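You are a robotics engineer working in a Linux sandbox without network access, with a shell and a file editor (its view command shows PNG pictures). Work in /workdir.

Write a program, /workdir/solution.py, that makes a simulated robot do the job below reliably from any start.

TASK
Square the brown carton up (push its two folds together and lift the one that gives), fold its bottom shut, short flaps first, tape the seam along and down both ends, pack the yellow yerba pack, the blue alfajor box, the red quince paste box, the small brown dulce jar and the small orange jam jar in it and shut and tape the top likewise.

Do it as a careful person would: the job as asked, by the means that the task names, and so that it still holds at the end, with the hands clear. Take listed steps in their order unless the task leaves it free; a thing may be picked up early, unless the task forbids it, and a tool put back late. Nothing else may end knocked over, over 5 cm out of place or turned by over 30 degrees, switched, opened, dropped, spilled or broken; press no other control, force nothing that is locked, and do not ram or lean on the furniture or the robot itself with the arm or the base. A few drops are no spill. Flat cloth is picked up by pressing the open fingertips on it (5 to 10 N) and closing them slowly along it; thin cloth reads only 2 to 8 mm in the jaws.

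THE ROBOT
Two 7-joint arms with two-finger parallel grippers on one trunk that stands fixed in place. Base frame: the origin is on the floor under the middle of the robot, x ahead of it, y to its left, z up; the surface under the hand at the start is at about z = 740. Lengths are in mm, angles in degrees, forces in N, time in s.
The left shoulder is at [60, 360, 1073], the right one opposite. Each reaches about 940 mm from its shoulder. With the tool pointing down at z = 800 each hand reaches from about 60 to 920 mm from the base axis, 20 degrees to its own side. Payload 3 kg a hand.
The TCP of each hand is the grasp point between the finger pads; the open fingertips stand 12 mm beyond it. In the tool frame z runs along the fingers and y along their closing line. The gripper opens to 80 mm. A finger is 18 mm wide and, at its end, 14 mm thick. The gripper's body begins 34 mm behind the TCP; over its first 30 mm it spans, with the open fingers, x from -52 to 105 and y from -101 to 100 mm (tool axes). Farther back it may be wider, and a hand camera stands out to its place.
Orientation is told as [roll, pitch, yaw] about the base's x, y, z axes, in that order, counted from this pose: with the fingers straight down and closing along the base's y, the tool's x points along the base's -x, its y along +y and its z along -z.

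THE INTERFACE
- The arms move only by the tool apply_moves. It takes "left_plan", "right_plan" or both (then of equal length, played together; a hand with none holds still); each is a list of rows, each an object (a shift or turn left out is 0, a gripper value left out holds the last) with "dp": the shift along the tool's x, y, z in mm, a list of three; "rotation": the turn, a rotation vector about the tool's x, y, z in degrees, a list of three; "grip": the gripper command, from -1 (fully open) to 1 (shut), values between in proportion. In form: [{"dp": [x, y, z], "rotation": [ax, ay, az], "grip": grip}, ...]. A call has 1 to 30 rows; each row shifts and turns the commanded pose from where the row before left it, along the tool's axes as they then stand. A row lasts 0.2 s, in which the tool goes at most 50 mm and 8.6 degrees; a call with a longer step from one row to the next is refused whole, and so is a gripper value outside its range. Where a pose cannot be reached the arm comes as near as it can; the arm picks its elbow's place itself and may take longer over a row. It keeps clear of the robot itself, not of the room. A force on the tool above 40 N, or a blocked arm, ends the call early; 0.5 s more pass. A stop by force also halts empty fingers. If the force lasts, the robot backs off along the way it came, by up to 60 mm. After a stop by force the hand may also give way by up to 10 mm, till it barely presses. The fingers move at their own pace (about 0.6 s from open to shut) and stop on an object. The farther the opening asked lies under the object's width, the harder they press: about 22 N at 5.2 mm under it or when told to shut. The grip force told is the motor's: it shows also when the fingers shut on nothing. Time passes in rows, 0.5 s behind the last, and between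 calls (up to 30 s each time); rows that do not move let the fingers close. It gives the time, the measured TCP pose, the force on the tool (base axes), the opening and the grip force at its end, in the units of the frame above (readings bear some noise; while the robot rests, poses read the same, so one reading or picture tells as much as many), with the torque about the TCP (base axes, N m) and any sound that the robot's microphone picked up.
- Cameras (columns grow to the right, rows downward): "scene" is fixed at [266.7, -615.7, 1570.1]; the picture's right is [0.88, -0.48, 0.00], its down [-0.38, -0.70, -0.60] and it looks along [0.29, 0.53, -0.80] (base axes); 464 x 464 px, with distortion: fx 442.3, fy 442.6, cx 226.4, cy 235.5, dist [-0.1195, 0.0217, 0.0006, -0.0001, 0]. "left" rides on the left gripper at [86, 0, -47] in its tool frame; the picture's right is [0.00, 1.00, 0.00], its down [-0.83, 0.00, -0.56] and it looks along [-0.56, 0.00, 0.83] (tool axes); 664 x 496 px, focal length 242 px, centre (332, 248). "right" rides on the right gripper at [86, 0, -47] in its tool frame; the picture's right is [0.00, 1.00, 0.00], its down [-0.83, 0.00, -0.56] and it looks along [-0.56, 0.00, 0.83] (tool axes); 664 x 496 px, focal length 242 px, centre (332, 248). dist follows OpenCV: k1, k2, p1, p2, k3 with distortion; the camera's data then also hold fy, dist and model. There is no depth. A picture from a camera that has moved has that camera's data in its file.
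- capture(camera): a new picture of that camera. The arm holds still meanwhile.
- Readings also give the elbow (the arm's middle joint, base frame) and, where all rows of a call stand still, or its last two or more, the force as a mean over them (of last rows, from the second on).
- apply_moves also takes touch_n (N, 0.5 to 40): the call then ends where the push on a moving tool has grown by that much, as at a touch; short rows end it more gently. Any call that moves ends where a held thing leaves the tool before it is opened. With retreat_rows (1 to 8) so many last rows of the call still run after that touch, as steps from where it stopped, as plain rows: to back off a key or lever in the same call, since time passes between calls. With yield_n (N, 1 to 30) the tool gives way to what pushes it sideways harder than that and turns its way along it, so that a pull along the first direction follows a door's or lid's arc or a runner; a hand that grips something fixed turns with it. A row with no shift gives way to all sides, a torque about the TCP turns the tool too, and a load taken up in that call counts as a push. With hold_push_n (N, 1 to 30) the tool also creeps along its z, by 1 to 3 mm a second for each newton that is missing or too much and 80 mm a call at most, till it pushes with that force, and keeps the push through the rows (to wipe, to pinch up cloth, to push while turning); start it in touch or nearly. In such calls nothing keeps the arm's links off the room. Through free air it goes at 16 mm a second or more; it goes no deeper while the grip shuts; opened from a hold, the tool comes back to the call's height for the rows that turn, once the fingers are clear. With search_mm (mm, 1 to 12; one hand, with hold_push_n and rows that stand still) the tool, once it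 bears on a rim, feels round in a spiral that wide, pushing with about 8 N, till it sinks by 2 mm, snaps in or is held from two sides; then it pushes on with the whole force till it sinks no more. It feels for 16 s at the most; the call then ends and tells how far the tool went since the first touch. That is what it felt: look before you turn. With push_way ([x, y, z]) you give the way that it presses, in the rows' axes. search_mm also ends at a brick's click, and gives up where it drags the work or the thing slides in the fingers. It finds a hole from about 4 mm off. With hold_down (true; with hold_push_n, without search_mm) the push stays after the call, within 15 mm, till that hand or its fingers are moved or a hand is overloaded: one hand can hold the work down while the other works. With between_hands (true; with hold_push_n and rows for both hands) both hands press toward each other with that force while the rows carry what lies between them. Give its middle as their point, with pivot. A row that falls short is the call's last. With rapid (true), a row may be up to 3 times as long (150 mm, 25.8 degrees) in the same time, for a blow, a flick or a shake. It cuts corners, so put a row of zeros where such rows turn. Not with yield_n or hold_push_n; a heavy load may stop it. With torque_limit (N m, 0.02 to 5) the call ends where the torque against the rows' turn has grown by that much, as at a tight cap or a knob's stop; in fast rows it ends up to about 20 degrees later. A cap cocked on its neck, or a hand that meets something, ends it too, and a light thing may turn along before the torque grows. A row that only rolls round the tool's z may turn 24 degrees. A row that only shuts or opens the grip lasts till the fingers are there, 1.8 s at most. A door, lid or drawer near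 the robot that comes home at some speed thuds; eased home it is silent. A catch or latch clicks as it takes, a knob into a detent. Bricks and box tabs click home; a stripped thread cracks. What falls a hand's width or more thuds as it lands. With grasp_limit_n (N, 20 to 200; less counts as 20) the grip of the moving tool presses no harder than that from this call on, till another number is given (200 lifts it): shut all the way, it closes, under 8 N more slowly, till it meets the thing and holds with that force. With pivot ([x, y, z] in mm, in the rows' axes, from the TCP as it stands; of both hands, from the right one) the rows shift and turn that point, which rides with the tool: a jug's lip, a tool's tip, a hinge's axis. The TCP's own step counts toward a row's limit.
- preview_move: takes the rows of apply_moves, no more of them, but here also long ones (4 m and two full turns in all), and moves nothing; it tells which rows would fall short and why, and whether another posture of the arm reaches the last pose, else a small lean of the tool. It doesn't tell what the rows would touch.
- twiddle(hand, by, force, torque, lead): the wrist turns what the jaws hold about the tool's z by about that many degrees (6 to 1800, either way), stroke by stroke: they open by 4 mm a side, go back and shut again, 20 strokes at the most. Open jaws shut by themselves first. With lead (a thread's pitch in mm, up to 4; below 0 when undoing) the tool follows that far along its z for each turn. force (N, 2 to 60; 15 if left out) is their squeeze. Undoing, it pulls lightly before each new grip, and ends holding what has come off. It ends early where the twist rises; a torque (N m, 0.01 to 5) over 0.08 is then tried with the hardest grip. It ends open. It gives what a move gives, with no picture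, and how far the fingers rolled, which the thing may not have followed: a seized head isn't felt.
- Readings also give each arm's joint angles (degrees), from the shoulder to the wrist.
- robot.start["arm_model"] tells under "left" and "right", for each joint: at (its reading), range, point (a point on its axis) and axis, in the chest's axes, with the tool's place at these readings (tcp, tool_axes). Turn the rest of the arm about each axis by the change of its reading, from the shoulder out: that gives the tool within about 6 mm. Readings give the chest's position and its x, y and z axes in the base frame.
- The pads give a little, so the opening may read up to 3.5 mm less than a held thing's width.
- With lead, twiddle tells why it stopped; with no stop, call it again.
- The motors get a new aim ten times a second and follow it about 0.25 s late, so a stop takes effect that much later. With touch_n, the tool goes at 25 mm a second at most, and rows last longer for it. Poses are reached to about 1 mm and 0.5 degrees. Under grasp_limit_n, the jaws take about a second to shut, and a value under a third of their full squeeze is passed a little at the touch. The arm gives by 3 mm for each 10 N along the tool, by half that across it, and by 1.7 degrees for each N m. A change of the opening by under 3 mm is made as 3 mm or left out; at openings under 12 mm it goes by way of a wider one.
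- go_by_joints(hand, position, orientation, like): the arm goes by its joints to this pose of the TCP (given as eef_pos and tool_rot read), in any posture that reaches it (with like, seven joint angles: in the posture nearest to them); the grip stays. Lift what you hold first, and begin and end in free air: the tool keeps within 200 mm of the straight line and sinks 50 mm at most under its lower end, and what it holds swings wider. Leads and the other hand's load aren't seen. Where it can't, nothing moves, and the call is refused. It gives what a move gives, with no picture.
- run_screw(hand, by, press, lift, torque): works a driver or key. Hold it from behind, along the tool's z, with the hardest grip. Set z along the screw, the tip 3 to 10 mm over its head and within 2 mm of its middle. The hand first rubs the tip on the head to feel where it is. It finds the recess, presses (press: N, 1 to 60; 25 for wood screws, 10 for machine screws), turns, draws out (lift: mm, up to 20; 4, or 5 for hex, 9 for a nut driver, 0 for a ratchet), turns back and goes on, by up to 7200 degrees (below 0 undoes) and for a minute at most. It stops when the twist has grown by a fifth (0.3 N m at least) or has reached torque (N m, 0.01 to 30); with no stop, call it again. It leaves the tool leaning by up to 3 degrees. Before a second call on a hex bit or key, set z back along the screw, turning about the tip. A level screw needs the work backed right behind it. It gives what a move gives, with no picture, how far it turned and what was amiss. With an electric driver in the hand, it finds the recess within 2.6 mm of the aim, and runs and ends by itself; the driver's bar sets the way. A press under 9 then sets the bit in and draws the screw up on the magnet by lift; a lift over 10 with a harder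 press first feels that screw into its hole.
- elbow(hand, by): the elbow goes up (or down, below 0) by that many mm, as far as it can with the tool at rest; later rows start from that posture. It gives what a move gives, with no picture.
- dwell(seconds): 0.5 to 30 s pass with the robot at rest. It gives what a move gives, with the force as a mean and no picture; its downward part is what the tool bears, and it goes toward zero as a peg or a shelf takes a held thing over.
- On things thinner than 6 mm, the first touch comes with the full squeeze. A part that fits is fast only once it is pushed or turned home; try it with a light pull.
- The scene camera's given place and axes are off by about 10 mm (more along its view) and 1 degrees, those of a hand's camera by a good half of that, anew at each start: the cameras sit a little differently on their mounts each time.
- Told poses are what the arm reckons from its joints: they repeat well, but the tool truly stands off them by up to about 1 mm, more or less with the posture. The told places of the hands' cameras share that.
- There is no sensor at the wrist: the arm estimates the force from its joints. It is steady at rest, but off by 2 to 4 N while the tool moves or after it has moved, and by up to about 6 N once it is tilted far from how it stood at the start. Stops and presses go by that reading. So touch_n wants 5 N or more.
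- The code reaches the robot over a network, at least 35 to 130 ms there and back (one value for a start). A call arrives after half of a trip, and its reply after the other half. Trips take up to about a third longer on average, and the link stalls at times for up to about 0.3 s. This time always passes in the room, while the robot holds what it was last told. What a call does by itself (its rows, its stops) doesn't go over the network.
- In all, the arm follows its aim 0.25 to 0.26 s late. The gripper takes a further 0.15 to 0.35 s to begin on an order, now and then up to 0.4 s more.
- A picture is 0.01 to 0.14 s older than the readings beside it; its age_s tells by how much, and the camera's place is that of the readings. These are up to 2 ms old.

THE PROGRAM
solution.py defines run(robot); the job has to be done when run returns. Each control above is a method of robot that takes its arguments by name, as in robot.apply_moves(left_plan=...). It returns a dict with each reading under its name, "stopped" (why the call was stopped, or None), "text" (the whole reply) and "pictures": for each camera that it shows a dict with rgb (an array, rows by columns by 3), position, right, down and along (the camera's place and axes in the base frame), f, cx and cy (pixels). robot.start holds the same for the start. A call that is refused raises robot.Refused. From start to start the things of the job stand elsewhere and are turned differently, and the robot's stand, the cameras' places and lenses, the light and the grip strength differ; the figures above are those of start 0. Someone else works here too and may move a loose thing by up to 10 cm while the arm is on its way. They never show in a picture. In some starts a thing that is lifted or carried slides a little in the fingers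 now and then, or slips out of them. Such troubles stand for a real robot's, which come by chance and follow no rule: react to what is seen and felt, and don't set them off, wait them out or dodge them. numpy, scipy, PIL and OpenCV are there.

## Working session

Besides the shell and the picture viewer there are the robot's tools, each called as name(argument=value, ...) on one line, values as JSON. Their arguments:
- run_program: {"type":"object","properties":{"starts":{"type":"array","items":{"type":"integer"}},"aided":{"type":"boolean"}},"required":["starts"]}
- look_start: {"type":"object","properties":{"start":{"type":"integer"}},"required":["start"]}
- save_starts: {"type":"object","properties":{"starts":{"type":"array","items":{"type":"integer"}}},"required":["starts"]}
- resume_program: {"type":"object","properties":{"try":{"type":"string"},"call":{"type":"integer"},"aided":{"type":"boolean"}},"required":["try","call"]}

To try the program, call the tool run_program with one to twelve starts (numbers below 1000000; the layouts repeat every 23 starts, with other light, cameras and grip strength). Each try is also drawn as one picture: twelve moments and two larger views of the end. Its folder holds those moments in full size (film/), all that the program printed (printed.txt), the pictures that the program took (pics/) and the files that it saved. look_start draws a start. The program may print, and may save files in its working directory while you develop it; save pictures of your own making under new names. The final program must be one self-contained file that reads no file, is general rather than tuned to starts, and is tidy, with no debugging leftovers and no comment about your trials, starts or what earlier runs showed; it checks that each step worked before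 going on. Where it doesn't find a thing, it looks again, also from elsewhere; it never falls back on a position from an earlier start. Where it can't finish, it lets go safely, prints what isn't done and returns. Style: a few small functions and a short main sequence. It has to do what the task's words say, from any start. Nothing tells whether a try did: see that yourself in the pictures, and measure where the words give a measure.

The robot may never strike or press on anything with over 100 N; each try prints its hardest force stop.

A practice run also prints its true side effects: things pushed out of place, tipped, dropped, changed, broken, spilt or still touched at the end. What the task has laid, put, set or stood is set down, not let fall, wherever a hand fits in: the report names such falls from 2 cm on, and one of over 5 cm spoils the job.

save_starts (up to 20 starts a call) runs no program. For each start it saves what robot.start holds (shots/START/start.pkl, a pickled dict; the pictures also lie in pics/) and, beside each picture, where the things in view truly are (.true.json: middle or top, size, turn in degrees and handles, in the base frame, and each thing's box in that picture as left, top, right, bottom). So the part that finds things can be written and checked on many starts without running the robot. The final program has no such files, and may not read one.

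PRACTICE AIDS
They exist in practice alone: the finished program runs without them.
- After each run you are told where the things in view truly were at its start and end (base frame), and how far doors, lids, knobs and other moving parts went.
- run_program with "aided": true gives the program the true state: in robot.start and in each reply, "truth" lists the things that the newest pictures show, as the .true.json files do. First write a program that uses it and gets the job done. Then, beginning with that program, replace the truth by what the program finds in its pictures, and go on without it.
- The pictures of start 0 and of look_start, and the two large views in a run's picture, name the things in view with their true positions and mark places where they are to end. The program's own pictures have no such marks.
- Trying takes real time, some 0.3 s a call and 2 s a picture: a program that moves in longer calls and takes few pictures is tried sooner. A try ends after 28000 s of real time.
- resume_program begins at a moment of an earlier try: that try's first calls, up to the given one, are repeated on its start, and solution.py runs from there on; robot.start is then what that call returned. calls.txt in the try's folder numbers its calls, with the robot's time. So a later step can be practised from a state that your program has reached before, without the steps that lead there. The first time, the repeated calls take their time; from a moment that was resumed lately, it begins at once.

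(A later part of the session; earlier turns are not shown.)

```bash
cd /workdir/dev; wc -l src/*.py; cat src/a_base.py
```

```text
  436 src/a_base.py
  210 src/b_cam.py
   70 src/c_things.py
  150 src/d_scene.py
  206 src/e_plans.py
  449 src/f_steps.py
  117 src/x_dev.py
 1638 total
import re

import cv2
import numpy as np
from scipy.optimize import least_squares
from scipy.spatial.transform import Rotation

HANDS = ('left', 'right')


class Trouble(Exception):
    """A step did not work."""


def require(condition, complaint):
    if not condition:
        raise Trouble(complaint)


# ---------------------------------------------------------------- poses (4 x 4, mm and degrees)

def shift(x=0.0, y=0.0, z=0.0):
    pose = np.eye(4)
    pose[:3, 3] = x, y, z
    return pose


def spin(vector):
    pose = np.eye(4)
    pose[:3, :3] = Rotation.from_rotvec(vector, degrees=True).as_matrix()
    return pose


def rx(a): return spin([a, 0, 0])
def ry(a): return spin([0, a, 0])
def rz(a): return spin([0, 0, a])
def sin(a): return np.sin(np.radians(a))
def cos(a): return np.cos(np.radians(a))
def inv(pose): return np.linalg.inv(pose)
def norm(v): return np.linalg.norm(v, axis=-1)
def unit(v): return v / norm(v)[..., None]
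def dot(a, b): return (a * b).sum(-1)
def wrap(a, period=360): return (a + period / 2) % period - period / 2
def heading(pose): return np.degrees(np.arctan2(pose[1, 0], pose[0, 0]))
def rotvec(pose): return Rotation.from_matrix(pose[:3, :3]).as_rotvec(degrees=True)
def apply(pose, points): return np.asarray(points, float) @ pose[:3, :3].T + pose[:3, 3]
def place(x, y, z, yaw): return shift(x, y, z) @ rz(yaw)
def raised(pose, height): return shift(0, 0, height) @ pose
def apart(a, b): return norm(a[:3, 3] - b[:3, 3]) + 2 * norm(rotvec(inv(a) @ b))


DOWN = ry(180)                      # fingers down, closing along y, camera towards -x
MIRROR = np.diag([1.0, -1.0, 1.0, 1.0])


def blend(a, b, f):
    pose = a @ spin(f * rotvec(inv(a) @ b))
    pose[:3, 3] = a[:3, 3] + f * (b[:3, 3] - a[:3, 3])
    return pose


def refine(plan, step, turn):
    """Splits the legs of a plan {hand: poses} evenly, for all its hands alike."""
    out = {hand: [poses[0]] for hand, poses in plan.items()}
    for k in range(1, len(next(iter(plan.values())))):
        legs = [inv(poses[k - 1]) @ poses[k] for poses in plan.values()]
        n = int(max(max(norm(leg[:3, 3]) / step, norm(rotvec(leg)) / turn) for leg in legs)) + 1
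        for hand, poses in plan.items():
            out[hand] += [blend(poses[k - 1], poses[k], i / n) for i in range(1, n + 1)]
    return out


def pair(frames, poses):
    """The left hand takes these poses in these frames, the right one their mirror images."""
    frames = frames if isinstance(frames, list) else [frames] * len(poses)
    return {'left': [f @ p for f, p in zip(frames, poses)],
            'right': [f @ MIRROR @ p @ MIRROR for f, p in zip(frames, poses)]}


def part(plan, start, stop=None):
    return {hand: poses[start:stop] for hand, poses in plan.items()}


def at(frame, strokes):
    """Puts strokes, which are pairs of a step length and a plan, into a frame."""
    return [(step, {hand: [frame @ pose for pose in poses] for hand, poses in plan.items()}) for step, plan in strokes]


def joined(strokes):
    plan = {hand: [pose for _, plan in strokes for pose in plan.get(hand, ())] for hand in HANDS}
    return {hand: poses for hand, poses in plan.items() if poses}


# ---------------------------------------------------------------- the arms

SHOULDER = np.array([60.0, -360.0, 1073.0])         # of the right arm; the left is its mirror image
LOW = np.array([-164, -99, -164, 6, -164, -33, -209.0])
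HIGH = np.array([164, 99, 164, 174, 164, 179, 119.0])
AXES = [2, 1, 2, 1, 2, 1, 2]                        # of the joints, each in its own frame
OFFSETS = (0, 0), (0, 0), (0, 0), (82.5, 316), (-82.5, 384), (0, 0), (-88, 207)     # x and z from the joint before
# balls (x, y, z, radius) that cover the arm, each in the frame of a joint, and those of the hand in the tool's frame
ARM_LINKS = [2, 2, 2, 3, 3, 4, 4, 4, 4, 4, 5, 5]
ARM_BALLS = np.array([(0, 0, 0, 75), (0, 0, 156, 62), (0, 0, 236, 62), (0, 50, 0, 62), (0, -50, 0, 62),
                      (0, 0, -320, 58), (0, 0, -250, 58), (2, 62, -158, 38), (2, 64, -85, 46), (2, 78, 0, 53),
                      (0, -24, -19, 52), (-81, 0, -36, 48)], float)
HAND_BALLS = np.array([(0, 0, -193, 46), (0, 0, -132, 45), (86, 0, -70, 21), (50, 0, -88, 14), (-35, 0, -62, 18),
                       *((0, y, z, 24) for y in (-78, -39, 0, 39, 78) for z in (-57, -85)),
                       *((0, y, -8, 18) for y in (-40, 0, 40))], float)
ELBOW, HAND = 3, len(ARM_BALLS)                     # where these parts begin among all the balls


def other_hand(hand):
    return HANDS[hand == 'left']


def sided(hand, pose):
    return MIRROR @ pose @ MIRROR if hand == 'left' else pose


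def joint_frames(q):
    """The frames of the right arm's joints for rows of joint angles; the last one is the tool's."""
    frames = [shift(*SHOULDER)]
    for axis, (x, z), c, s in zip(AXES, OFFSETS, cos(q.T), sin(q.T)):
        step, a, b = np.tile(shift(x, 0, z), (len(q), 1, 1)), (axis + 1) % 3, (axis + 2) % 3
        step[:, a, a], step[:, a, b], step[:, b, a], step[:, b, b] = c, -s, s, c
        frames.append(frames[-1] @ step)
    return np.stack(frames[1:], 1)


def postures(hand, pose):
    """The joint angles that reach a pose, for many values of the last joint."""
    def angle(a, b, axis): return np.degrees(np.arctan2(dot(np.cross(a, b), axis), dot(a, b)))
    x, y, z, p = sided(hand, pose)[:3].T
    q7 = np.arange(LOW[6] + 1, HIGH[6], 3.0)
    offset = np.outer(cos(q7), x) - np.outer(sin(q7), y)
    a6 = np.cross(z, offset)
    reach = p - 207 * z + 88 * offset - SHOULDER
    r, upper, fore = norm(reach), np.hypot(316, 82.5), np.hypot(384, 82.5)
    bend1, bend2 = np.arctan2(82.5, 316), np.arctan2(82.5, 384)
    found = []
    with np.errstate(invalid='ignore'):
        q4 = 180 + np.degrees(bend1 + bend2 - np.arccos((upper ** 2 + fore ** 2 - r ** 2) / (2 * upper * fore)))
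        along = unit(reach - a6 * dot(reach, a6)[:, None])
        c = np.cos(np.arccos((fore ** 2 + r ** 2 - upper ** 2) / (2 * fore * r)) + bend2) * r / dot(reach, along)
        for sign in (1, -1):
            a5 = along * c[:, None] + sign * np.cross(a6, along) * np.sqrt(1 - c * c)[:, None]
            a4 = unit(np.cross(reach, a5))
            a3 = a5 * cos(q4)[:, None] - np.cross(a4, a5) * sin(q4)[:, None]
            for front in (1, -1):
                q1 = np.degrees(np.arctan2(front * a3[:, 1], front * a3[:, 0]))
                a2 = np.column_stack([-sin(q1), cos(q1), 0 * q1])
                found.append(np.column_stack([q1, front * np.degrees(np.arccos(a3[:, 2])), angle(a2, a4, a3), q4,
                                              angle(a4, a6, a5), angle(a5, z[None], a6), q7]))
        q = np.vstack(found)
        return q[((q > LOW) & (q < HIGH)).all(1) & (np.abs(q[:, 0]) < 115)]


def joint_courses(hand, q, poses):
    """How the arm follows poses from rows of joint angles: with the least joint motion, shying from the joints' ends."""
    course = []
    for pose in poses:
        goal = sided(hand, pose)
        for shyness in (0.5, 0):
            frames = joint_frames(q)
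            tool, axes = frames[:, -1], frames[:, range(7), :3, AXES].swapaxes(0, 1)
            rates = np.dstack([np.radians(np.cross(axes, tool[:, None, :3, 3] - frames[..., :3, 3])), axes])
            turn = np.degrees(np.cross(tool[:, :3, :3], goal[:3, :3], axis=-2).sum(-1)) / 2
            push = shyness * (np.clip(q, LOW + 16, HIGH - 16) - q)
            error = np.hstack([goal[:3, 3] - tool[:, :3, 3], turn]) - (push[..., None] * rates).sum(1)
            weights = np.linalg.solve(rates.swapaxes(1, 2) @ rates + 1e-4 * np.eye(6), error[..., None])
            q = q + push + (rates @ weights)[..., 0]
        course.append(q)
    return np.stack(course, 1)


def balls(hand, q, load=()):
    """Balls that cover an arm, its hand and the load, for any array of postures: centres and radii."""
    local = np.vstack([ARM_BALLS, HAND_BALLS, *load])
    frames = joint_frames(q.reshape(-1, 7))[:, ARM_LINKS + [6] * (len(local) - HAND)]
    side = np.array([1, -1 if hand == 'left' else 1, 1])
    local[HAND:, :3] *= side
    centres = (frames[..., :3, :3] @ local[:, :3, None])[..., 0] + frames[..., :3, 3]
    return (centres * side).reshape(*q.shape[:-1], -1, 3), local[:, 3]


def ball_gaps(centres, radii, others, sizes):
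    """The gaps between each of some balls and each of the others."""
    squares = dot(centres, centres)[..., None] + dot(others, others)[..., None, :] - 2 * centres @ others.swapaxes(-1, -2)
    return np.sqrt(np.abs(squares)) - radii[:, None] - sizes


def block(pose, xs, ys, zs, pad=0):
    """An obstacle: a box in the given frame, padded all round."""
    low, high = np.array([xs, ys, zs], float).T
    return inv(pose @ shift(*(low + high) / 2)), (high - low) / 2, pad


def clearance(points, radii, blocks):
    """The least gap between each row of balls and the obstacles."""
    columns = points.reshape(-1, 3).T.copy()
    gap = np.full(columns.shape[1], 1e3)
    for to_local, half, pad in blocks:
        d = np.abs(to_local[:3, :3] @ columns + to_local[:3, 3:]) - half[:, None]
        gap = np.minimum(gap, np.sqrt((np.maximum(d, 0) ** 2).sum(0)) + np.minimum(d.max(0), 0) - pad)
    return (gap.reshape(points.shape[:-1]) - radii).min(-1)


BODY = [block(np.eye(4), (-200, 140), (-450, 450), (0, 760)),
        *(block(np.eye(4), (60, 60), (y, y), (740, 1073), 115) for y in (-360, 360))]


def timeline(strokes):
    """The poses of the hands side by side; a hand that has no part in a stroke waits."""
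    line = {hand: poses[:1] for hand, poses in joined(strokes).items()}
    for _, plan in strokes:
        for hand, poses in line.items():
            poses += plan.get(hand, poses[-1:] * len(next(iter(plan.values()))))
    return refine(line, 60, 12)


def rate_courses(hand, courses, poses, blocks):
    """For each course of an arm: its margin to joint ends, jerks and obstacles, its awkwardness, and its balls."""
    centres, radii = balls(hand, courses)
    short = norm(centres[:, :, HAND] - [apply(pose, HAND_BALLS[0, :3]) for pose in poses])
    elbow = centres[:, :, ELBOW:ELBOW + 2, 2].mean(2)
    jerk = np.abs(np.diff(courses, axis=1, prepend=courses[:, :1])).max(2)
    margins = [np.minimum(courses - LOW, HIGH - courses).min(2), courses[..., 3] - 35, 36 - 0.8 * jerk, (elbow - 1000) / 4,
               40 - 4 * short, clearance(centres[:, :, ELBOW:HAND], radii[ELBOW:HAND], blocks + BODY) - 8]
    cost = (1400 - elbow.mean(1)) / 60 + 0.01 * np.abs(courses[..., :3]).sum(2).mean(1)
    return np.min(margins, (0, 2)), cost, centres, radii


def best_courses(strokes, blocks, now=None, kept=()):
    """The arms' postures along strokes with the widest margin, also to each other: (margin, {hand: postures}).

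    Only the first posture can be chosen, and not even that for the kept hands, which go on from where they are now.
    """
    courses, rated, chosen = {}, {}, {}
    for hand, poses in timeline(strokes).items():
        starts = now[hand][None] if hand in kept else postures(hand, poses[0])
        if not len(starts):
            return -99, {}
        courses[hand] = joint_courses(hand, starts[::len(starts) // 60 + 1], poses)
        rated[hand] = rate_courses(hand, courses[hand], poses, blocks)
    margins = {}
    for hand in list(courses) * len(courses):
        (margin, cost, centres, radii), other = rated[hand], other_hand(hand)
        if other in chosen:
            gaps = ball_gaps(centres, radii, rated[other][2][chosen[other]], radii)
            gaps[..., HAND:, HAND:] = 99            # how near the hands come is the strokes' own affair
            margin = np.minimum(margin, gaps.min((1, 2, 3)) - 12)
        if now:
            cost = cost + 0.012 * np.abs(courses[hand][:, 0] - now[hand]).max(1)
        chosen[hand] = (np.minimum(margin, 17 + margin / 10) - cost).argmax()
        margins[hand] = margin[chosen[hand]]
    return min(margins.values()), {hand: courses[hand][k] for hand, k in chosen.items()}


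def margin_of(hand, poses, blocks=()):
    return best_courses([(40, {hand: poses})], list(blocks))[0]


def swept(poses, local):
    """The balls that ride with a frame, at all of its poses."""
    return np.vstack([np.column_stack([apply(pose, local[:, :3]), local[:, 3]]) for pose in poses])


def least_gap(spheres, blocks):
    return clearance(spheres[:, :3], spheres[:, 3], blocks)


OUTWARD = {'left': np.array([0, 40, 15]), 'right': np.array([0, -40, 15])}


class Rig:
    """The robot: readings, straight moves and planned travel."""

    def __init__(self, robot):
        self.robot = robot
        self.load = {hand: () for hand in HANDS}
        self.read(robot.start)
        self.aim = dict(self.pose)

    def read(self, reply):
        self.reply = reply
        self.pose = {hand: shift(*reply[hand + '_eef_pos']) @ rz(yaw) @ ry(pitch) @ rx(roll) @ DOWN
                     for hand in HANDS for roll, pitch, yaw in [reply[hand + '_tool_rot']]}
        self.q, self.force, self.opening = ({hand: np.array(reply[f'{hand}_{key}'], float) for hand in HANDS}
                                            for key in ('joint angles', 'wrist_force', 'opening'))
        return reply

    def move(self, plan, step=40, **options):
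        """Follows {hand: poses} in straight legs. Returns what was heard; a touch (touch_n) ends it early."""
        heard, hitches = '', 0
        while any(plan.values()):
            path = refine({hand: [self.aim[hand], *poses] for hand, poses in plan.items()}, step, np.clip(step / 4, 2, 7))
            rows, plan = {}, part(path, 31)
            for hand, poses in part(path, 0, 31).items():
                legs = [inv(a) @ b for a, b in zip(poses, poses[1:])]
                rows[hand + '_plan'] = [{'dp': leg[:3, 3].tolist(), 'rotation': rotvec(leg).tolist()} for leg in legs]
                self.aim[hand] = poses[-1]
            reply = self.read(self.robot.apply_moves(**rows, **options))
            heard += ''.join(line for line in reply['text'].splitlines() if line.startswith('heard'))
            errors = [inv(self.aim[hand]) @ self.pose[hand] for hand in plan]
            if reply['stopped'] or any(norm(e[:3, 3]) > 18 or norm(rotvec(e)) > 8 for e in errors):
                self.aim = dict(self.pose)
                hitch = re.search(r'row (\d+).*blocked', reply['stopped'] or '')
                if hitch and hitches < 2:           # an arm that is slow in changing its posture also counts as blocked
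                    plan, hitches = part(path, int(hitch[1])), hitches + 1
                elif reply['stopped'] and 'touch_n' in options:
                    break
                else:
                    raise Trouble(reply['stopped'] or 'an arm fell short of its aim')
        return heard

    def feel(self, plan, step, force=10):
        """Moves gently, where nothing should be met."""
        self.move(plan, step, touch_n=force)
        require(not self.reply['stopped'], self.reply['stopped'])

    def follow(self, strokes):
        return ''.join(self.move(plan, step) for step, plan in strokes)

    def nudge(self, hands, offset, **options):
        """Shifts hands along the base's axes."""
        return self.move({hand: [shift(*offset) @ self.aim[hand]] for hand in hands}, **options)

    def grip(self, hands, opening, limit=200):
        rows = {hand + '_plan': [{'grip': float(np.clip(1 - opening / 40, -1, 1))}] for hand in hands}
        self.read(self.robot.apply_moves(**rows, grasp_limit_n=limit))

    def rest(self, seconds):
        self.read(self.robot.dwell(seconds=seconds))

    def gaps(self, hand, q, blocks=()):
        """The least gaps to the obstacles and to the other arm, for rows of joint angles."""
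        other = other_hand(hand)
        centres, radii = balls(hand, q, self.load[hand])
        between = ball_gaps(centres, radii, *balls(other, self.q[other], self.load[other]))
        return clearance(centres[:, ELBOW:], radii[ELBOW:], [*blocks, *BODY]), between.min((1, 2))

    def route(self, hand, goal, blocks, distance):
        """Joint angles along a free way to the goal, if there is one: two trees grow towards each other."""
        start, rng = self.q[hand], np.random.default_rng(distance)
        ends = list(zip((start, goal), *self.gaps(hand, np.array([start, goal]), blocks)))

        def advance(a, b):
            way = np.linspace(a, b, int(np.abs(b - a).max() / 2.5) + 2)
            need = np.min([np.array(gaps)[:, None] - 3 + np.abs(way - end).max(1) / 2 for end, *gaps in ends], 0)
            free = (np.array(self.gaps(hand, way, blocks)) > np.minimum(need, [[35], [distance]])).all(0)
            return b if free.all() else way[max(free.argmin() - 2, 0)]

        trees = [[start]], [[goal]]
        for attempt in range(1500):
            target = start + (goal - start) * rng.random() + rng.normal(0, min(attempt, 10 + attempt / 20), 7)
            target = np.clip(target, LOW + 8, HIGH - 8)
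            for tree in trees[::-1] if attempt % 2 else trees:
                path = tree[norm(np.array([p[-1] for p in tree]) - target).argmin()]
                target = advance(path[-1], target)
                tree.append(path + [target])
            if norm(trees[0][-1][-1] - trees[1][-1][-1]) == 0:
                stops, way = trees[0][-1][1:] + trees[1][-1][-2::-1], [start]
                while stops:
                    k = max([0] + [k for k, stop in enumerate(stops) if advance(way[-1], stop) is stop])
                    way += list(np.linspace(way[-1], stops[k], int(np.abs(stops[k] - way[-1]).max() / 35) + 2)[1:])
                    stops = stops[k + 1:]
                return way[1:]
        return []

    def step_aside(self, hand, course, distance):
        """Takes a hand up and outwards till its arm is that far from these postures of the other arm."""
        for _ in range(5):
            if self.gaps(other_hand(hand), course)[1].min() < distance:
                self.nudge([hand], OUTWARD[hand])

    def go_near(self, hand, q, pose, blocks):
        """Goes by the joints to a pose in the given posture, or as near to it as the other arm allows."""
        stops = joint_courses(hand, q[None], [shift(*k * OUTWARD[hand]) @ pose for k in range(7)])[0]
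        for distance, nearest in ((45, 0), (70, 2), (95, 4)):
            self.step_aside(hand, self.q[other_hand(hand)][None], distance)
            goal = stops[max(np.argmax(self.gaps(hand, stops)[1] > distance), nearest)]
            way = self.route(hand, goal, blocks, distance)
            if way and all(self.hop(hand, stop) for stop in way):
                return
        raise Trouble(f'the {hand} arm finds no free way')

    def go_straight(self, hand, strokes, blocks, work):
        """Goes to where the strokes begin without a change of posture, if that suits them and the way is free."""
        ends = self.aim[hand], joined(strokes)[hand][0]
        for top in (0, *(max(end[2, 3] for end in ends) + extra for extra in (0, 70))):
            stops = [raised(end, max(top - end[2, 3], 0)) for end in ends] + [ends[1]]
            way = refine({hand: [ends[0], *stops]}, 30, 8)
            margin, courses = best_courses([(40, way)], blocks, self.q, [hand])
            course, gaps = courses[hand], self.gaps(hand, courses[hand], blocks)[0]
            margin = min(margin, best_courses(strokes, work, {**self.q, hand: course[-1]}, [hand])[0])
            if margin > 2 and gaps.min() > min(gaps[0], gaps[-1], 25) - 5:
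                self.step_aside(other_hand(hand), course, 45)
                if self.gaps(hand, course)[1].min() > 25:
                    self.move({hand: stops}, 30)
                    return True
        return False

    def travel(self, strokes, blocks, work=None, kept=(), then=()):
        """Goes round the blocks to where the strokes begin.

        The postures suit the strokes, the blocks at work and, if they can, the strokes that are to follow then.
        """
        work, plan = blocks if work is None else work, joined(strokes)
        kept = [hand for hand in plan if hand in kept or self.load[hand] and self.go_straight(hand, strokes, blocks, work)]
        margin, courses = best_courses([*strokes, *then], work, self.q, kept)
        if then and margin < 3:
            margin, courses = best_courses(strokes, work, self.q, kept)
        require(margin > -8, 'a place is out of reach')
        for hand, poses in timeline(strokes).items():
            if other_hand(hand) not in plan:
                self.step_aside(other_hand(hand), courses[hand][:len(poses)], 45)
        first = {hand: poses[:1] for hand, poses in plan.items() if hand not in kept}
        for hand, (pose,) in first.items():
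            self.go_near(hand, courses[hand][0], pose, blocks)
        self.move(first)

    def hop(self, hand, q):
        pose = sided(hand, joint_frames(q[None])[0, -1])
        r = (pose @ DOWN)[:3, :3]
        yaw = np.degrees(np.arctan2(r[1, 0], r[0, 0]))
        r = rz(-yaw)[:3, :3] @ r
        angles = [np.degrees(np.arctan2(-r[1, 2], r[1, 1])), np.degrees(np.arctan2(-r[2, 0], r[0, 0])), yaw]
        try:
            reply = self.read(self.robot.go_by_joints(hand=hand, position=pose[:3, 3].tolist(),
                                                      orientation=[float(a) for a in angles], like=q.tolist()))
        except self.robot.Refused:
            return False
        self.aim[hand] = self.pose[hand] if reply['stopped'] else pose
        if reply['stopped']:
            raise Trouble(reply['stopped'])
        return True
```

```bash
cd /workdir/dev; cat src/b_cam.py src/c_things.py
```

```text
# ---------------------------------------------------------------- pictures

TABLE = 740.0
UNSEEN = 0.4                        # the likeness given to what a picture does not show
# hue, saturation and least brightness, once the table's colour is balanced
COLOURS = {'card': (25, 39, 0.39, 1.1, 0.12), 'red': (-15, 14, 0.35, 1.1, 0.12),
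           'orange': (16, 28, 0.55, 1.1, 0.38), 'yellow': (41, 75, 0.45, 1.1, 0.12), 'green': (72, 160, 0.1, 0.6, 0.08),
           'blue': (185, 240, 0.14, 1.1, 0.1), 'white': (-999, 999, -1, 0.225, 0.45), 'pale': (20, 90, -1, 0.6, 0.35),
           'shaded white': (-999, 999, -1, 0.33, 0.2), 'shaded orange': (10, 28, 0.72, 1.1, 0.2)}


def box(xs, ys, zs):
    return np.array([(x, y, z) for x in xs for y in ys for z in zs], float)


def drum(x, y, radius, zs):
    return np.array([(x + radius * cos(a), y + radius * sin(a), z) for a in range(0, 360, 15) for z in zs])


def pick(image, spots, outside=UNSEEN):
    """The image's values at these pixel positions."""
    flat = spots.reshape(-1, 2).astype(np.float32)
    rows = np.resize(flat, (len(flat) // 1000 + 1, 1000, 2))
    values = cv2.remap(image, rows, None, cv2.INTER_LINEAR, borderValue=outside)
    return values.reshape(-1, *image.shape[2:])[:len(flat)].reshape(spots.shape[:-1] + image.shape[2:])


class Camera:
    """What is known about a hand camera: the error of its mount and its colour balance."""

    def __init__(self):
        self.mount, self.gain = np.eye(4), np.ones(3)


class View:
    """A picture from a hand camera."""

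    def __init__(self, camera, picture):
        self.camera, self.rgb = camera, np.asarray(picture['rgb'], np.uint8)
        self.focal, self.centre = picture['f'], np.array([picture['cx'], picture['cy']]) - 0.5
        self.told = shift(*picture['position'])
        self.told[:3, :3] = np.column_stack([picture['right'], picture['down'], picture['along']])
        self.smooth = cv2.GaussianBlur(self.rgb.astype(np.float32) / 255, (0, 0), 0.8)
        self.robot = self.hidden = np.zeros(self.rgb.shape[:2], np.uint8)

    @property
    def pose(self):
        return self.told @ self.camera.mount

    def project(self, points):
        pose = self.pose
        p = (points - pose[:3, 3]) @ pose[:3, :3]
        return self.centre + self.focal * p[..., :2] / np.maximum(p[..., 2:], 5)

    def cover(self, parts):
        """The pixels that these convex parts cover."""
        mask = np.zeros_like(self.hidden)
        for points in parts:
            cv2.fillConvexPoly(mask, cv2.convexHull((8 * self.project(points)).clip(-1e5, 1e5).astype(np.int32)), 1, shift=3)
        return mask

    def mask_robot(self, parts, spheres):
        self.robot = self.hidden = self.cover(parts)
        for (*centre, radius), depth in zip(spheres, apply(inv(self.pose), spheres[:, :3])[:, 2]):
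            if depth > 1.2 * radius:
                size = self.focal * radius * norm(centre - self.pose[:3, 3]) / depth ** 2
                cv2.circle(self.robot, self.project(np.array(centre)).astype(int).tolist(), int(size), 1, -1)

    def likeness(self, colour):
        """How much each pixel has this colour, from 0 to 1."""
        hue, saturation, value = cv2.split(cv2.cvtColor(self.smooth * self.camera.gain.astype(np.float32), cv2.COLOR_RGB2HSV))
        hue, (h0, h1, s0, s1, v0) = wrap(hue - 120) + 120, COLOURS[colour]
        margin = np.minimum.reduce([(hue - h0) / 4, (h1 - hue) / 4, (saturation - s0) / 0.06, (s1 - saturation) / 0.06,
                                    (value - v0) / 0.08])
        return np.where(self.hidden, UNSEEN, np.clip(0.5 + margin, 0, 1)).astype(np.float32)

    def features(self):
        keys, codes = cv2.SIFT_create(1500, contrastThreshold=0.015, enable_precise_upscale=True).detectAndCompute(
            cv2.cvtColor(self.rgb, cv2.COLOR_RGB2GRAY), 1 - self.hidden)
        spots = (np.array([k.pt for k in keys]) - self.centre) / self.focal
        return np.column_stack([spots, np.ones(len(spots))]), np.sqrt(codes / codes.sum(1, keepdims=True))


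def ray_miss(a, rays_a, b, rays_b):
    """By how much (about pixels) the rays of two cameras miss each other."""
    between = inv(a) @ b
    essential = np.cross(between[:3, 3], between[:3, :3].T).T
    line_a, line_b = rays_b @ essential.T, rays_a @ essential
    return 240 * dot(rays_a, line_a) / np.hypot(norm(line_a[..., :2]), norm(line_b[..., :2]))


def calibrate(views, cameras):
    """Finds how the cameras really sit, from spots that the views share, and balances their colours on the table."""
    def residuals(x):
        for camera, error in zip(cameras, x.reshape(-1, 6)):
            camera.mount = shift(*error[:3]) @ spin(error[3:] / 10)
        return np.concatenate([ray_miss(a.pose, p, b.pose, q) for a, p, b, q in matches] + [x / 15])

    found, x = [view.features() for view in views], np.zeros(6 * len(cameras))
    for gate, scale in ((14, 2), (4, 0.7), (1.5, 0.4)):
        matches = []
        for i, j in zip(*np.triu_indices(len(views), 1)):
            (p, codes_p), (q, codes_q) = found[i], found[j]
            unlike = np.sqrt(np.maximum(2 - 2 * codes_p @ codes_q.T, 0))
            unlike[np.abs(ray_miss(views[i].pose, p[:, None], views[j].pose, q[None])) > gate] = 2
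            best, (first, second) = unlike.argmin(1), np.partition(unlike, 1, 1)[:, :2].T
            good = (first < 0.45) & (first < 0.75 * second) & (unlike.argmin(0)[best] == np.arange(len(p)))
            matches.append((views[i], p[good], views[j], q[best[good]]))
        x = least_squares(residuals, x, loss='cauchy', f_scale=scale).x
    residuals(x)
    top = box(range(300, 1000, 10), range(-750, 350, 10), [TABLE])
    for camera in cameras:
        rgb = np.vstack([pick(view.smooth, view.project(top), 0) for view in views if view.camera is camera])
        rgb = rgb[(rgb.min(1) > 0.25) & (rgb.max(1) < 0.94)]
        tint = rgb / rgb[:, 1:2]
        camera.gain = [1.1, 1, 0.8] / np.median(tint[(np.abs(tint - [1.1, 1, 0.8]) < 0.1).all(1)], 0)


def search(views, maps, parts, starts):
    """The place (x, y, yaw) near one of the starts where the parts cover most of their colour, and their rims least."""
    def merit(places):
        turned = (points[:, 0] + 1j * points[:, 1]) * np.exp(1j * np.radians(places[..., 2:]))
        turned += places[..., :1] + 1j * places[..., 1:2]
        placed = np.stack(np.broadcast_arrays(turned.real, turned.imag, points[:, 2] + TABLE), -1)
        return sum(pick(likeness, view.project(placed)) for view, likeness in zip(views, maps)) @ weights

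    rng, inner, outer = np.random.default_rng(0), [], []
    for points in parts:
        middle, (a, b) = points.mean(0), rng.choice(points, (2, 120 // len(parts)))
        inner += list(middle + 0.9 * (a + (b - a) * rng.random((len(a), 1)) - middle))
        upper = points[points[:, 2] >= middle[2]]
        outer += list(upper + 9 * unit((upper - middle) * [1, 1, 0]))
    points = np.array(inner + outer)
    weights = np.array([1 / len(inner)] * len(inner) + [-0.3 / len(outer)] * len(outer))
    best = starts[np.argsort(-merit(starts))[:24]]
    for size in 0.7 ** np.arange(9):
        trials = best[:, None] + size * rng.normal(0, (25, 25, 15), (len(best), 24, 3)) * (np.arange(24) > 0)[:, None]
        best = trials[np.arange(len(best)), merit(trials).argmax(1)]
    return best[merit(best).argmax()]


def outline(view, likeness, parts, reach):
    """Spots along the parts' outline: their two corners, share and normal, and where the picture has that edge."""
    rows, first = [], 0
    for points in parts:
        uv = view.project(points)
        hull = cv2.convexHull(uv.astype(np.float32), returnPoints=False).ravel()
        for i, j in zip(hull, np.roll(hull, -1)):
            n = min(int(norm(uv[j] - uv[i]) / 5) + 1, 40)
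            rows += [(first + i, first + j, (k + 0.5) / n) for k in range(n) if norm(uv[j] - uv[i]) > 0.5]
        first += len(points)
    (i, j), share, corners = np.array(rows)[:, :2].T.astype(int), np.array(rows)[:, 2:], np.vstack(parts)
    spots = view.project(corners[i] + (corners[j] - corners[i]) * share)
    normal = unit(view.project(corners[j]) - view.project(corners[i]))[:, ::-1] * [1, -1]
    steps = np.arange(-reach - 2, reach + 2.1, 0.25)
    line = spots[:, None] + steps[:, None] * normal[:, None]
    free = (pick(view.cover(parts), spots + 3 * normal, 1) == 0) & (pick(view.hidden, line, 1).max(1) == 0)
    colour, rgb = pick(likeness, line), pick(view.smooth, line)
    drop = colour[:, :-16] - colour[:, 16:]
    best = (drop * norm(rgb[:, 11:-5] - rgb[:, 5:-11])).argmax(1)
    offset = np.where(drop[np.arange(len(best)), best] > 0.35, steps[best + 8], np.nan)
    return [a[free] for a in (i, j, share, normal, dot(spots, normal) + offset)]


def fit(views, maps, model, state):
    """Fits a model's place (x, y, yaw) and shape to its outline. Also gives the share of the outline that agrees."""
    def parts(x): return [apply(place(*x[:2], TABLE, x[2]), points) for points in model(*x[3:])]

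    def misses(x):
        corners = np.vstack(parts(x))
        return np.concatenate([dot(view.project(corners[i] + (corners[j] - corners[i]) * share), normal) - edge
                               for view, (i, j, share, normal, edge) in zip(views, outlines)])

    for reach, scale in ((12, 3), (8, 1.5), (4, 0.8), (3, 0.6)):
        outlines, start = [outline(view, likeness, parts(state), reach) for view, likeness in zip(views, maps)], state
        state = least_squares(lambda x: np.append(np.nan_to_num(misses(x)), (x - start) / 8), start, loss='cauchy', f_scale=scale).x
    return state, (np.abs(misses(state)) < 2).sum() / max(len(misses(state)), 30)


def unfold(views, maps, model, pose, shape):
    """The angles of a model's hinged parts at which it covers most of its colour."""
    def merit(angles):
        parts = [apply(pose, points) for points in model(*angles)]
        return sum((likeness[view.cover(parts) > 0] - 0.5).sum() for view, likeness in zip(views, maps))

    for k in range(len(shape)):
        trials = [np.array(shape) + change * np.eye(len(shape))[k] for change in range(-120, 121, 10)]
        shape = max(trials, key=lambda angles: merit(angles) - 3 * abs(angles[k] - shape[k]))
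    return shape


def locate(views, colour, model, guess, shape, area=None, turn=90):
    """Finds a thing near the guessed pose or, given an area's (x, y), anywhere: pose, shape and how well it fits."""
    maps, parts, rng = [view.likeness(colour) for view in views], model(*shape), np.random.default_rng(0)
    if area is None:
        starts = [*guess[:2, 3], heading(guess)] + rng.normal(0, (20, 20, 8), (200, 3))
    else:
        middle = np.vstack(parts).mean(0)
        chance = sum(pick(likeness, view.project(np.insert(area, 2, TABLE + middle[2], 1))) for view, likeness in zip(views, maps))
        yaws = heading(guess) + rng.uniform(-turn, turn, 2500)
        spots = rng.choice(area, 2500, p=chance.astype(float) ** 6 / (chance.astype(float) ** 6).sum())
        starts = np.column_stack([spots - np.outer(cos(yaws), middle[:2]) - np.outer(sin(yaws), [-middle[1], middle[0]]), yaws])
    trials = [search(views, maps, parts, starts)] + [[*guess[:2, 3], heading(guess)]] * (area is None)
    state, quality = max((fit(views, maps, model, np.append(trial, shape)) for trial in trials), key=lambda found: found[1])
    if len(shape) and quality < 0.8:
        shape = unfold(views, maps, model, place(*state[:2], TABLE, state[2]), state[3:])
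        state, quality = max((state, quality), fit(views, maps, model, np.append(state[:3], shape)), key=lambda found: found[1])
    return place(*state[:2], TABLE, state[2]), state[3:], quality


# ---------------------------------------------------------------- the things, as convex parts above the table

GOODS = {'yerba pack': ('yellow', 115, 55, 60), 'alfajor box': ('blue', 110, 52, 52), 'quince box': ('red', 75, 32, 45),
         'dulce jar': ('white', 51, 51, 68), 'jam jar': ('orange', 51, 51, 68)}
TRAY_FLOOR = 5
BOTTOM_UP, UPRIGHT = 181, 101       # the height of the walls' upper edge


def tube_parts(angle):
    """The carton on a long wall, opened by the angle; y points to the fold that stays down, x to the top flaps."""
    def walls(half, inset):
        rise = shift(0, -160 * cos(angle), 160 * sin(angle))
        frames = ((shift(0, 120, 3.5) @ rx(180), 240), (shift(0, -120, 3.5) @ rx(180 - angle), 160),
                  (rise @ shift(0, -120, 3.5), 240), (rise @ shift(0, 120, 3.5) @ rx(-angle), 160))
        return np.vstack([apply(frame, box((-half, half), (inset, length - inset), (0, 3.5))) for frame, length in frames])
    return [walls(130.5, 3), walls(50.5, 0)]


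def standing(height):
    """The standing carton, x along it, by how far its upper flaps are folded in: left, right, far and near."""
    def ring(long, short, zs):
        return np.vstack([box((-long, long), (-83.3, 83.3), zs), box((-123, 123), (-short, short), zs)])

    def parts(*angles):
        hinges = ((0, 81.75, 117.5, 0.5), (180, 81.75, 117.5, 0.5), (-90, 122, 77, -3), (90, 122, 77, -3))
        return [np.vstack([ring(119.5, 80, (height - UPRIGHT, height)), ring(113, 76, [0])])] + [
            apply(rz(yaw) @ shift(0, out, height + up) @ rx(angle), box((-half, half), (-1.75, 1.75), (0, 81)))
            for (yaw, out, half, up), angle in zip(hinges, angles)]
    return parts


class Thing:
    """Something on the table: its colour, the parts that have it, the boxes to keep clear of, and its last known place."""

    def __init__(self, name, colour, model, boxes=None, shape=(), turn=90):
        self.name, self.colour, self.model, self.fixed, self.shape, self.turn = name, colour, model, boxes, shape, turn
        self.pose, self.on_table = None, False
        self.home = None                            # from where it was taken, until it is put back

    def boxes(self):
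        corners = np.vstack(self.model(*self.shape))
        local = self.fixed or [(np.eye(4), *zip(corners.min(0), corners.max(0)))]
        return [(self.pose @ frame, *spans) for frame, *spans in local]

    def middle(self):
        return np.mean([apply(frame, box(*spans)) for frame, *spans in self.boxes()], (0, 1))


def good(name):
    colour, length, width, height = GOODS[name]
    top, half = TRAY_FLOOR + height, np.array([[-length, length], [-width, width]]) / 2
    if length > width:
        shown, boxes = box(*half - [-0.7, 0.7], (TRAY_FLOOR + 1, top - 1)), [(np.eye(4), *half, (0, top))]
    else:
        shown = drum(0, 0, width / 2 - 1, (top - (4 if colour == 'white' else 28), top - 2.5))
        boxes = [(rz(yaw), half[0], 0.42 * half[1], (0, top)) for yaw in range(0, 180, 45)]
    return Thing(name, colour, lambda: [shown], boxes, turn=90 * (length > width))


def inventory():
    return [Thing('carton', 'card', tube_parts, shape=(2,), turn=50),
            Thing('leaflet', 'white', lambda: [apply(ry(36), box((0, 2), (-210, 210), (0, 328)))],
                  [(ry(36), (0, 60), (-210, 210), (0, 328))], turn=20),
            Thing('tape gun', 'red', lambda: [box((-152, -23.8), (-27, -7), (16, 44)), drum(36.3, 9.3, 38, (53.4, 53.9))],
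                  [(np.eye(4), (-153, -20), (-30, -4), (0, 45)), (np.eye(4), (-19, 89), (-45, 63), (0, 58)),
                   (np.eye(4), (80, 153), (-63, 10), (0, 58))]),
            *map(good, GOODS),
            Thing('tray', 'green', lambda: [np.vstack([drum(x, y, 15, (0, 12)) for x in (-85, 85) for y in (-135, 135)])])]
```

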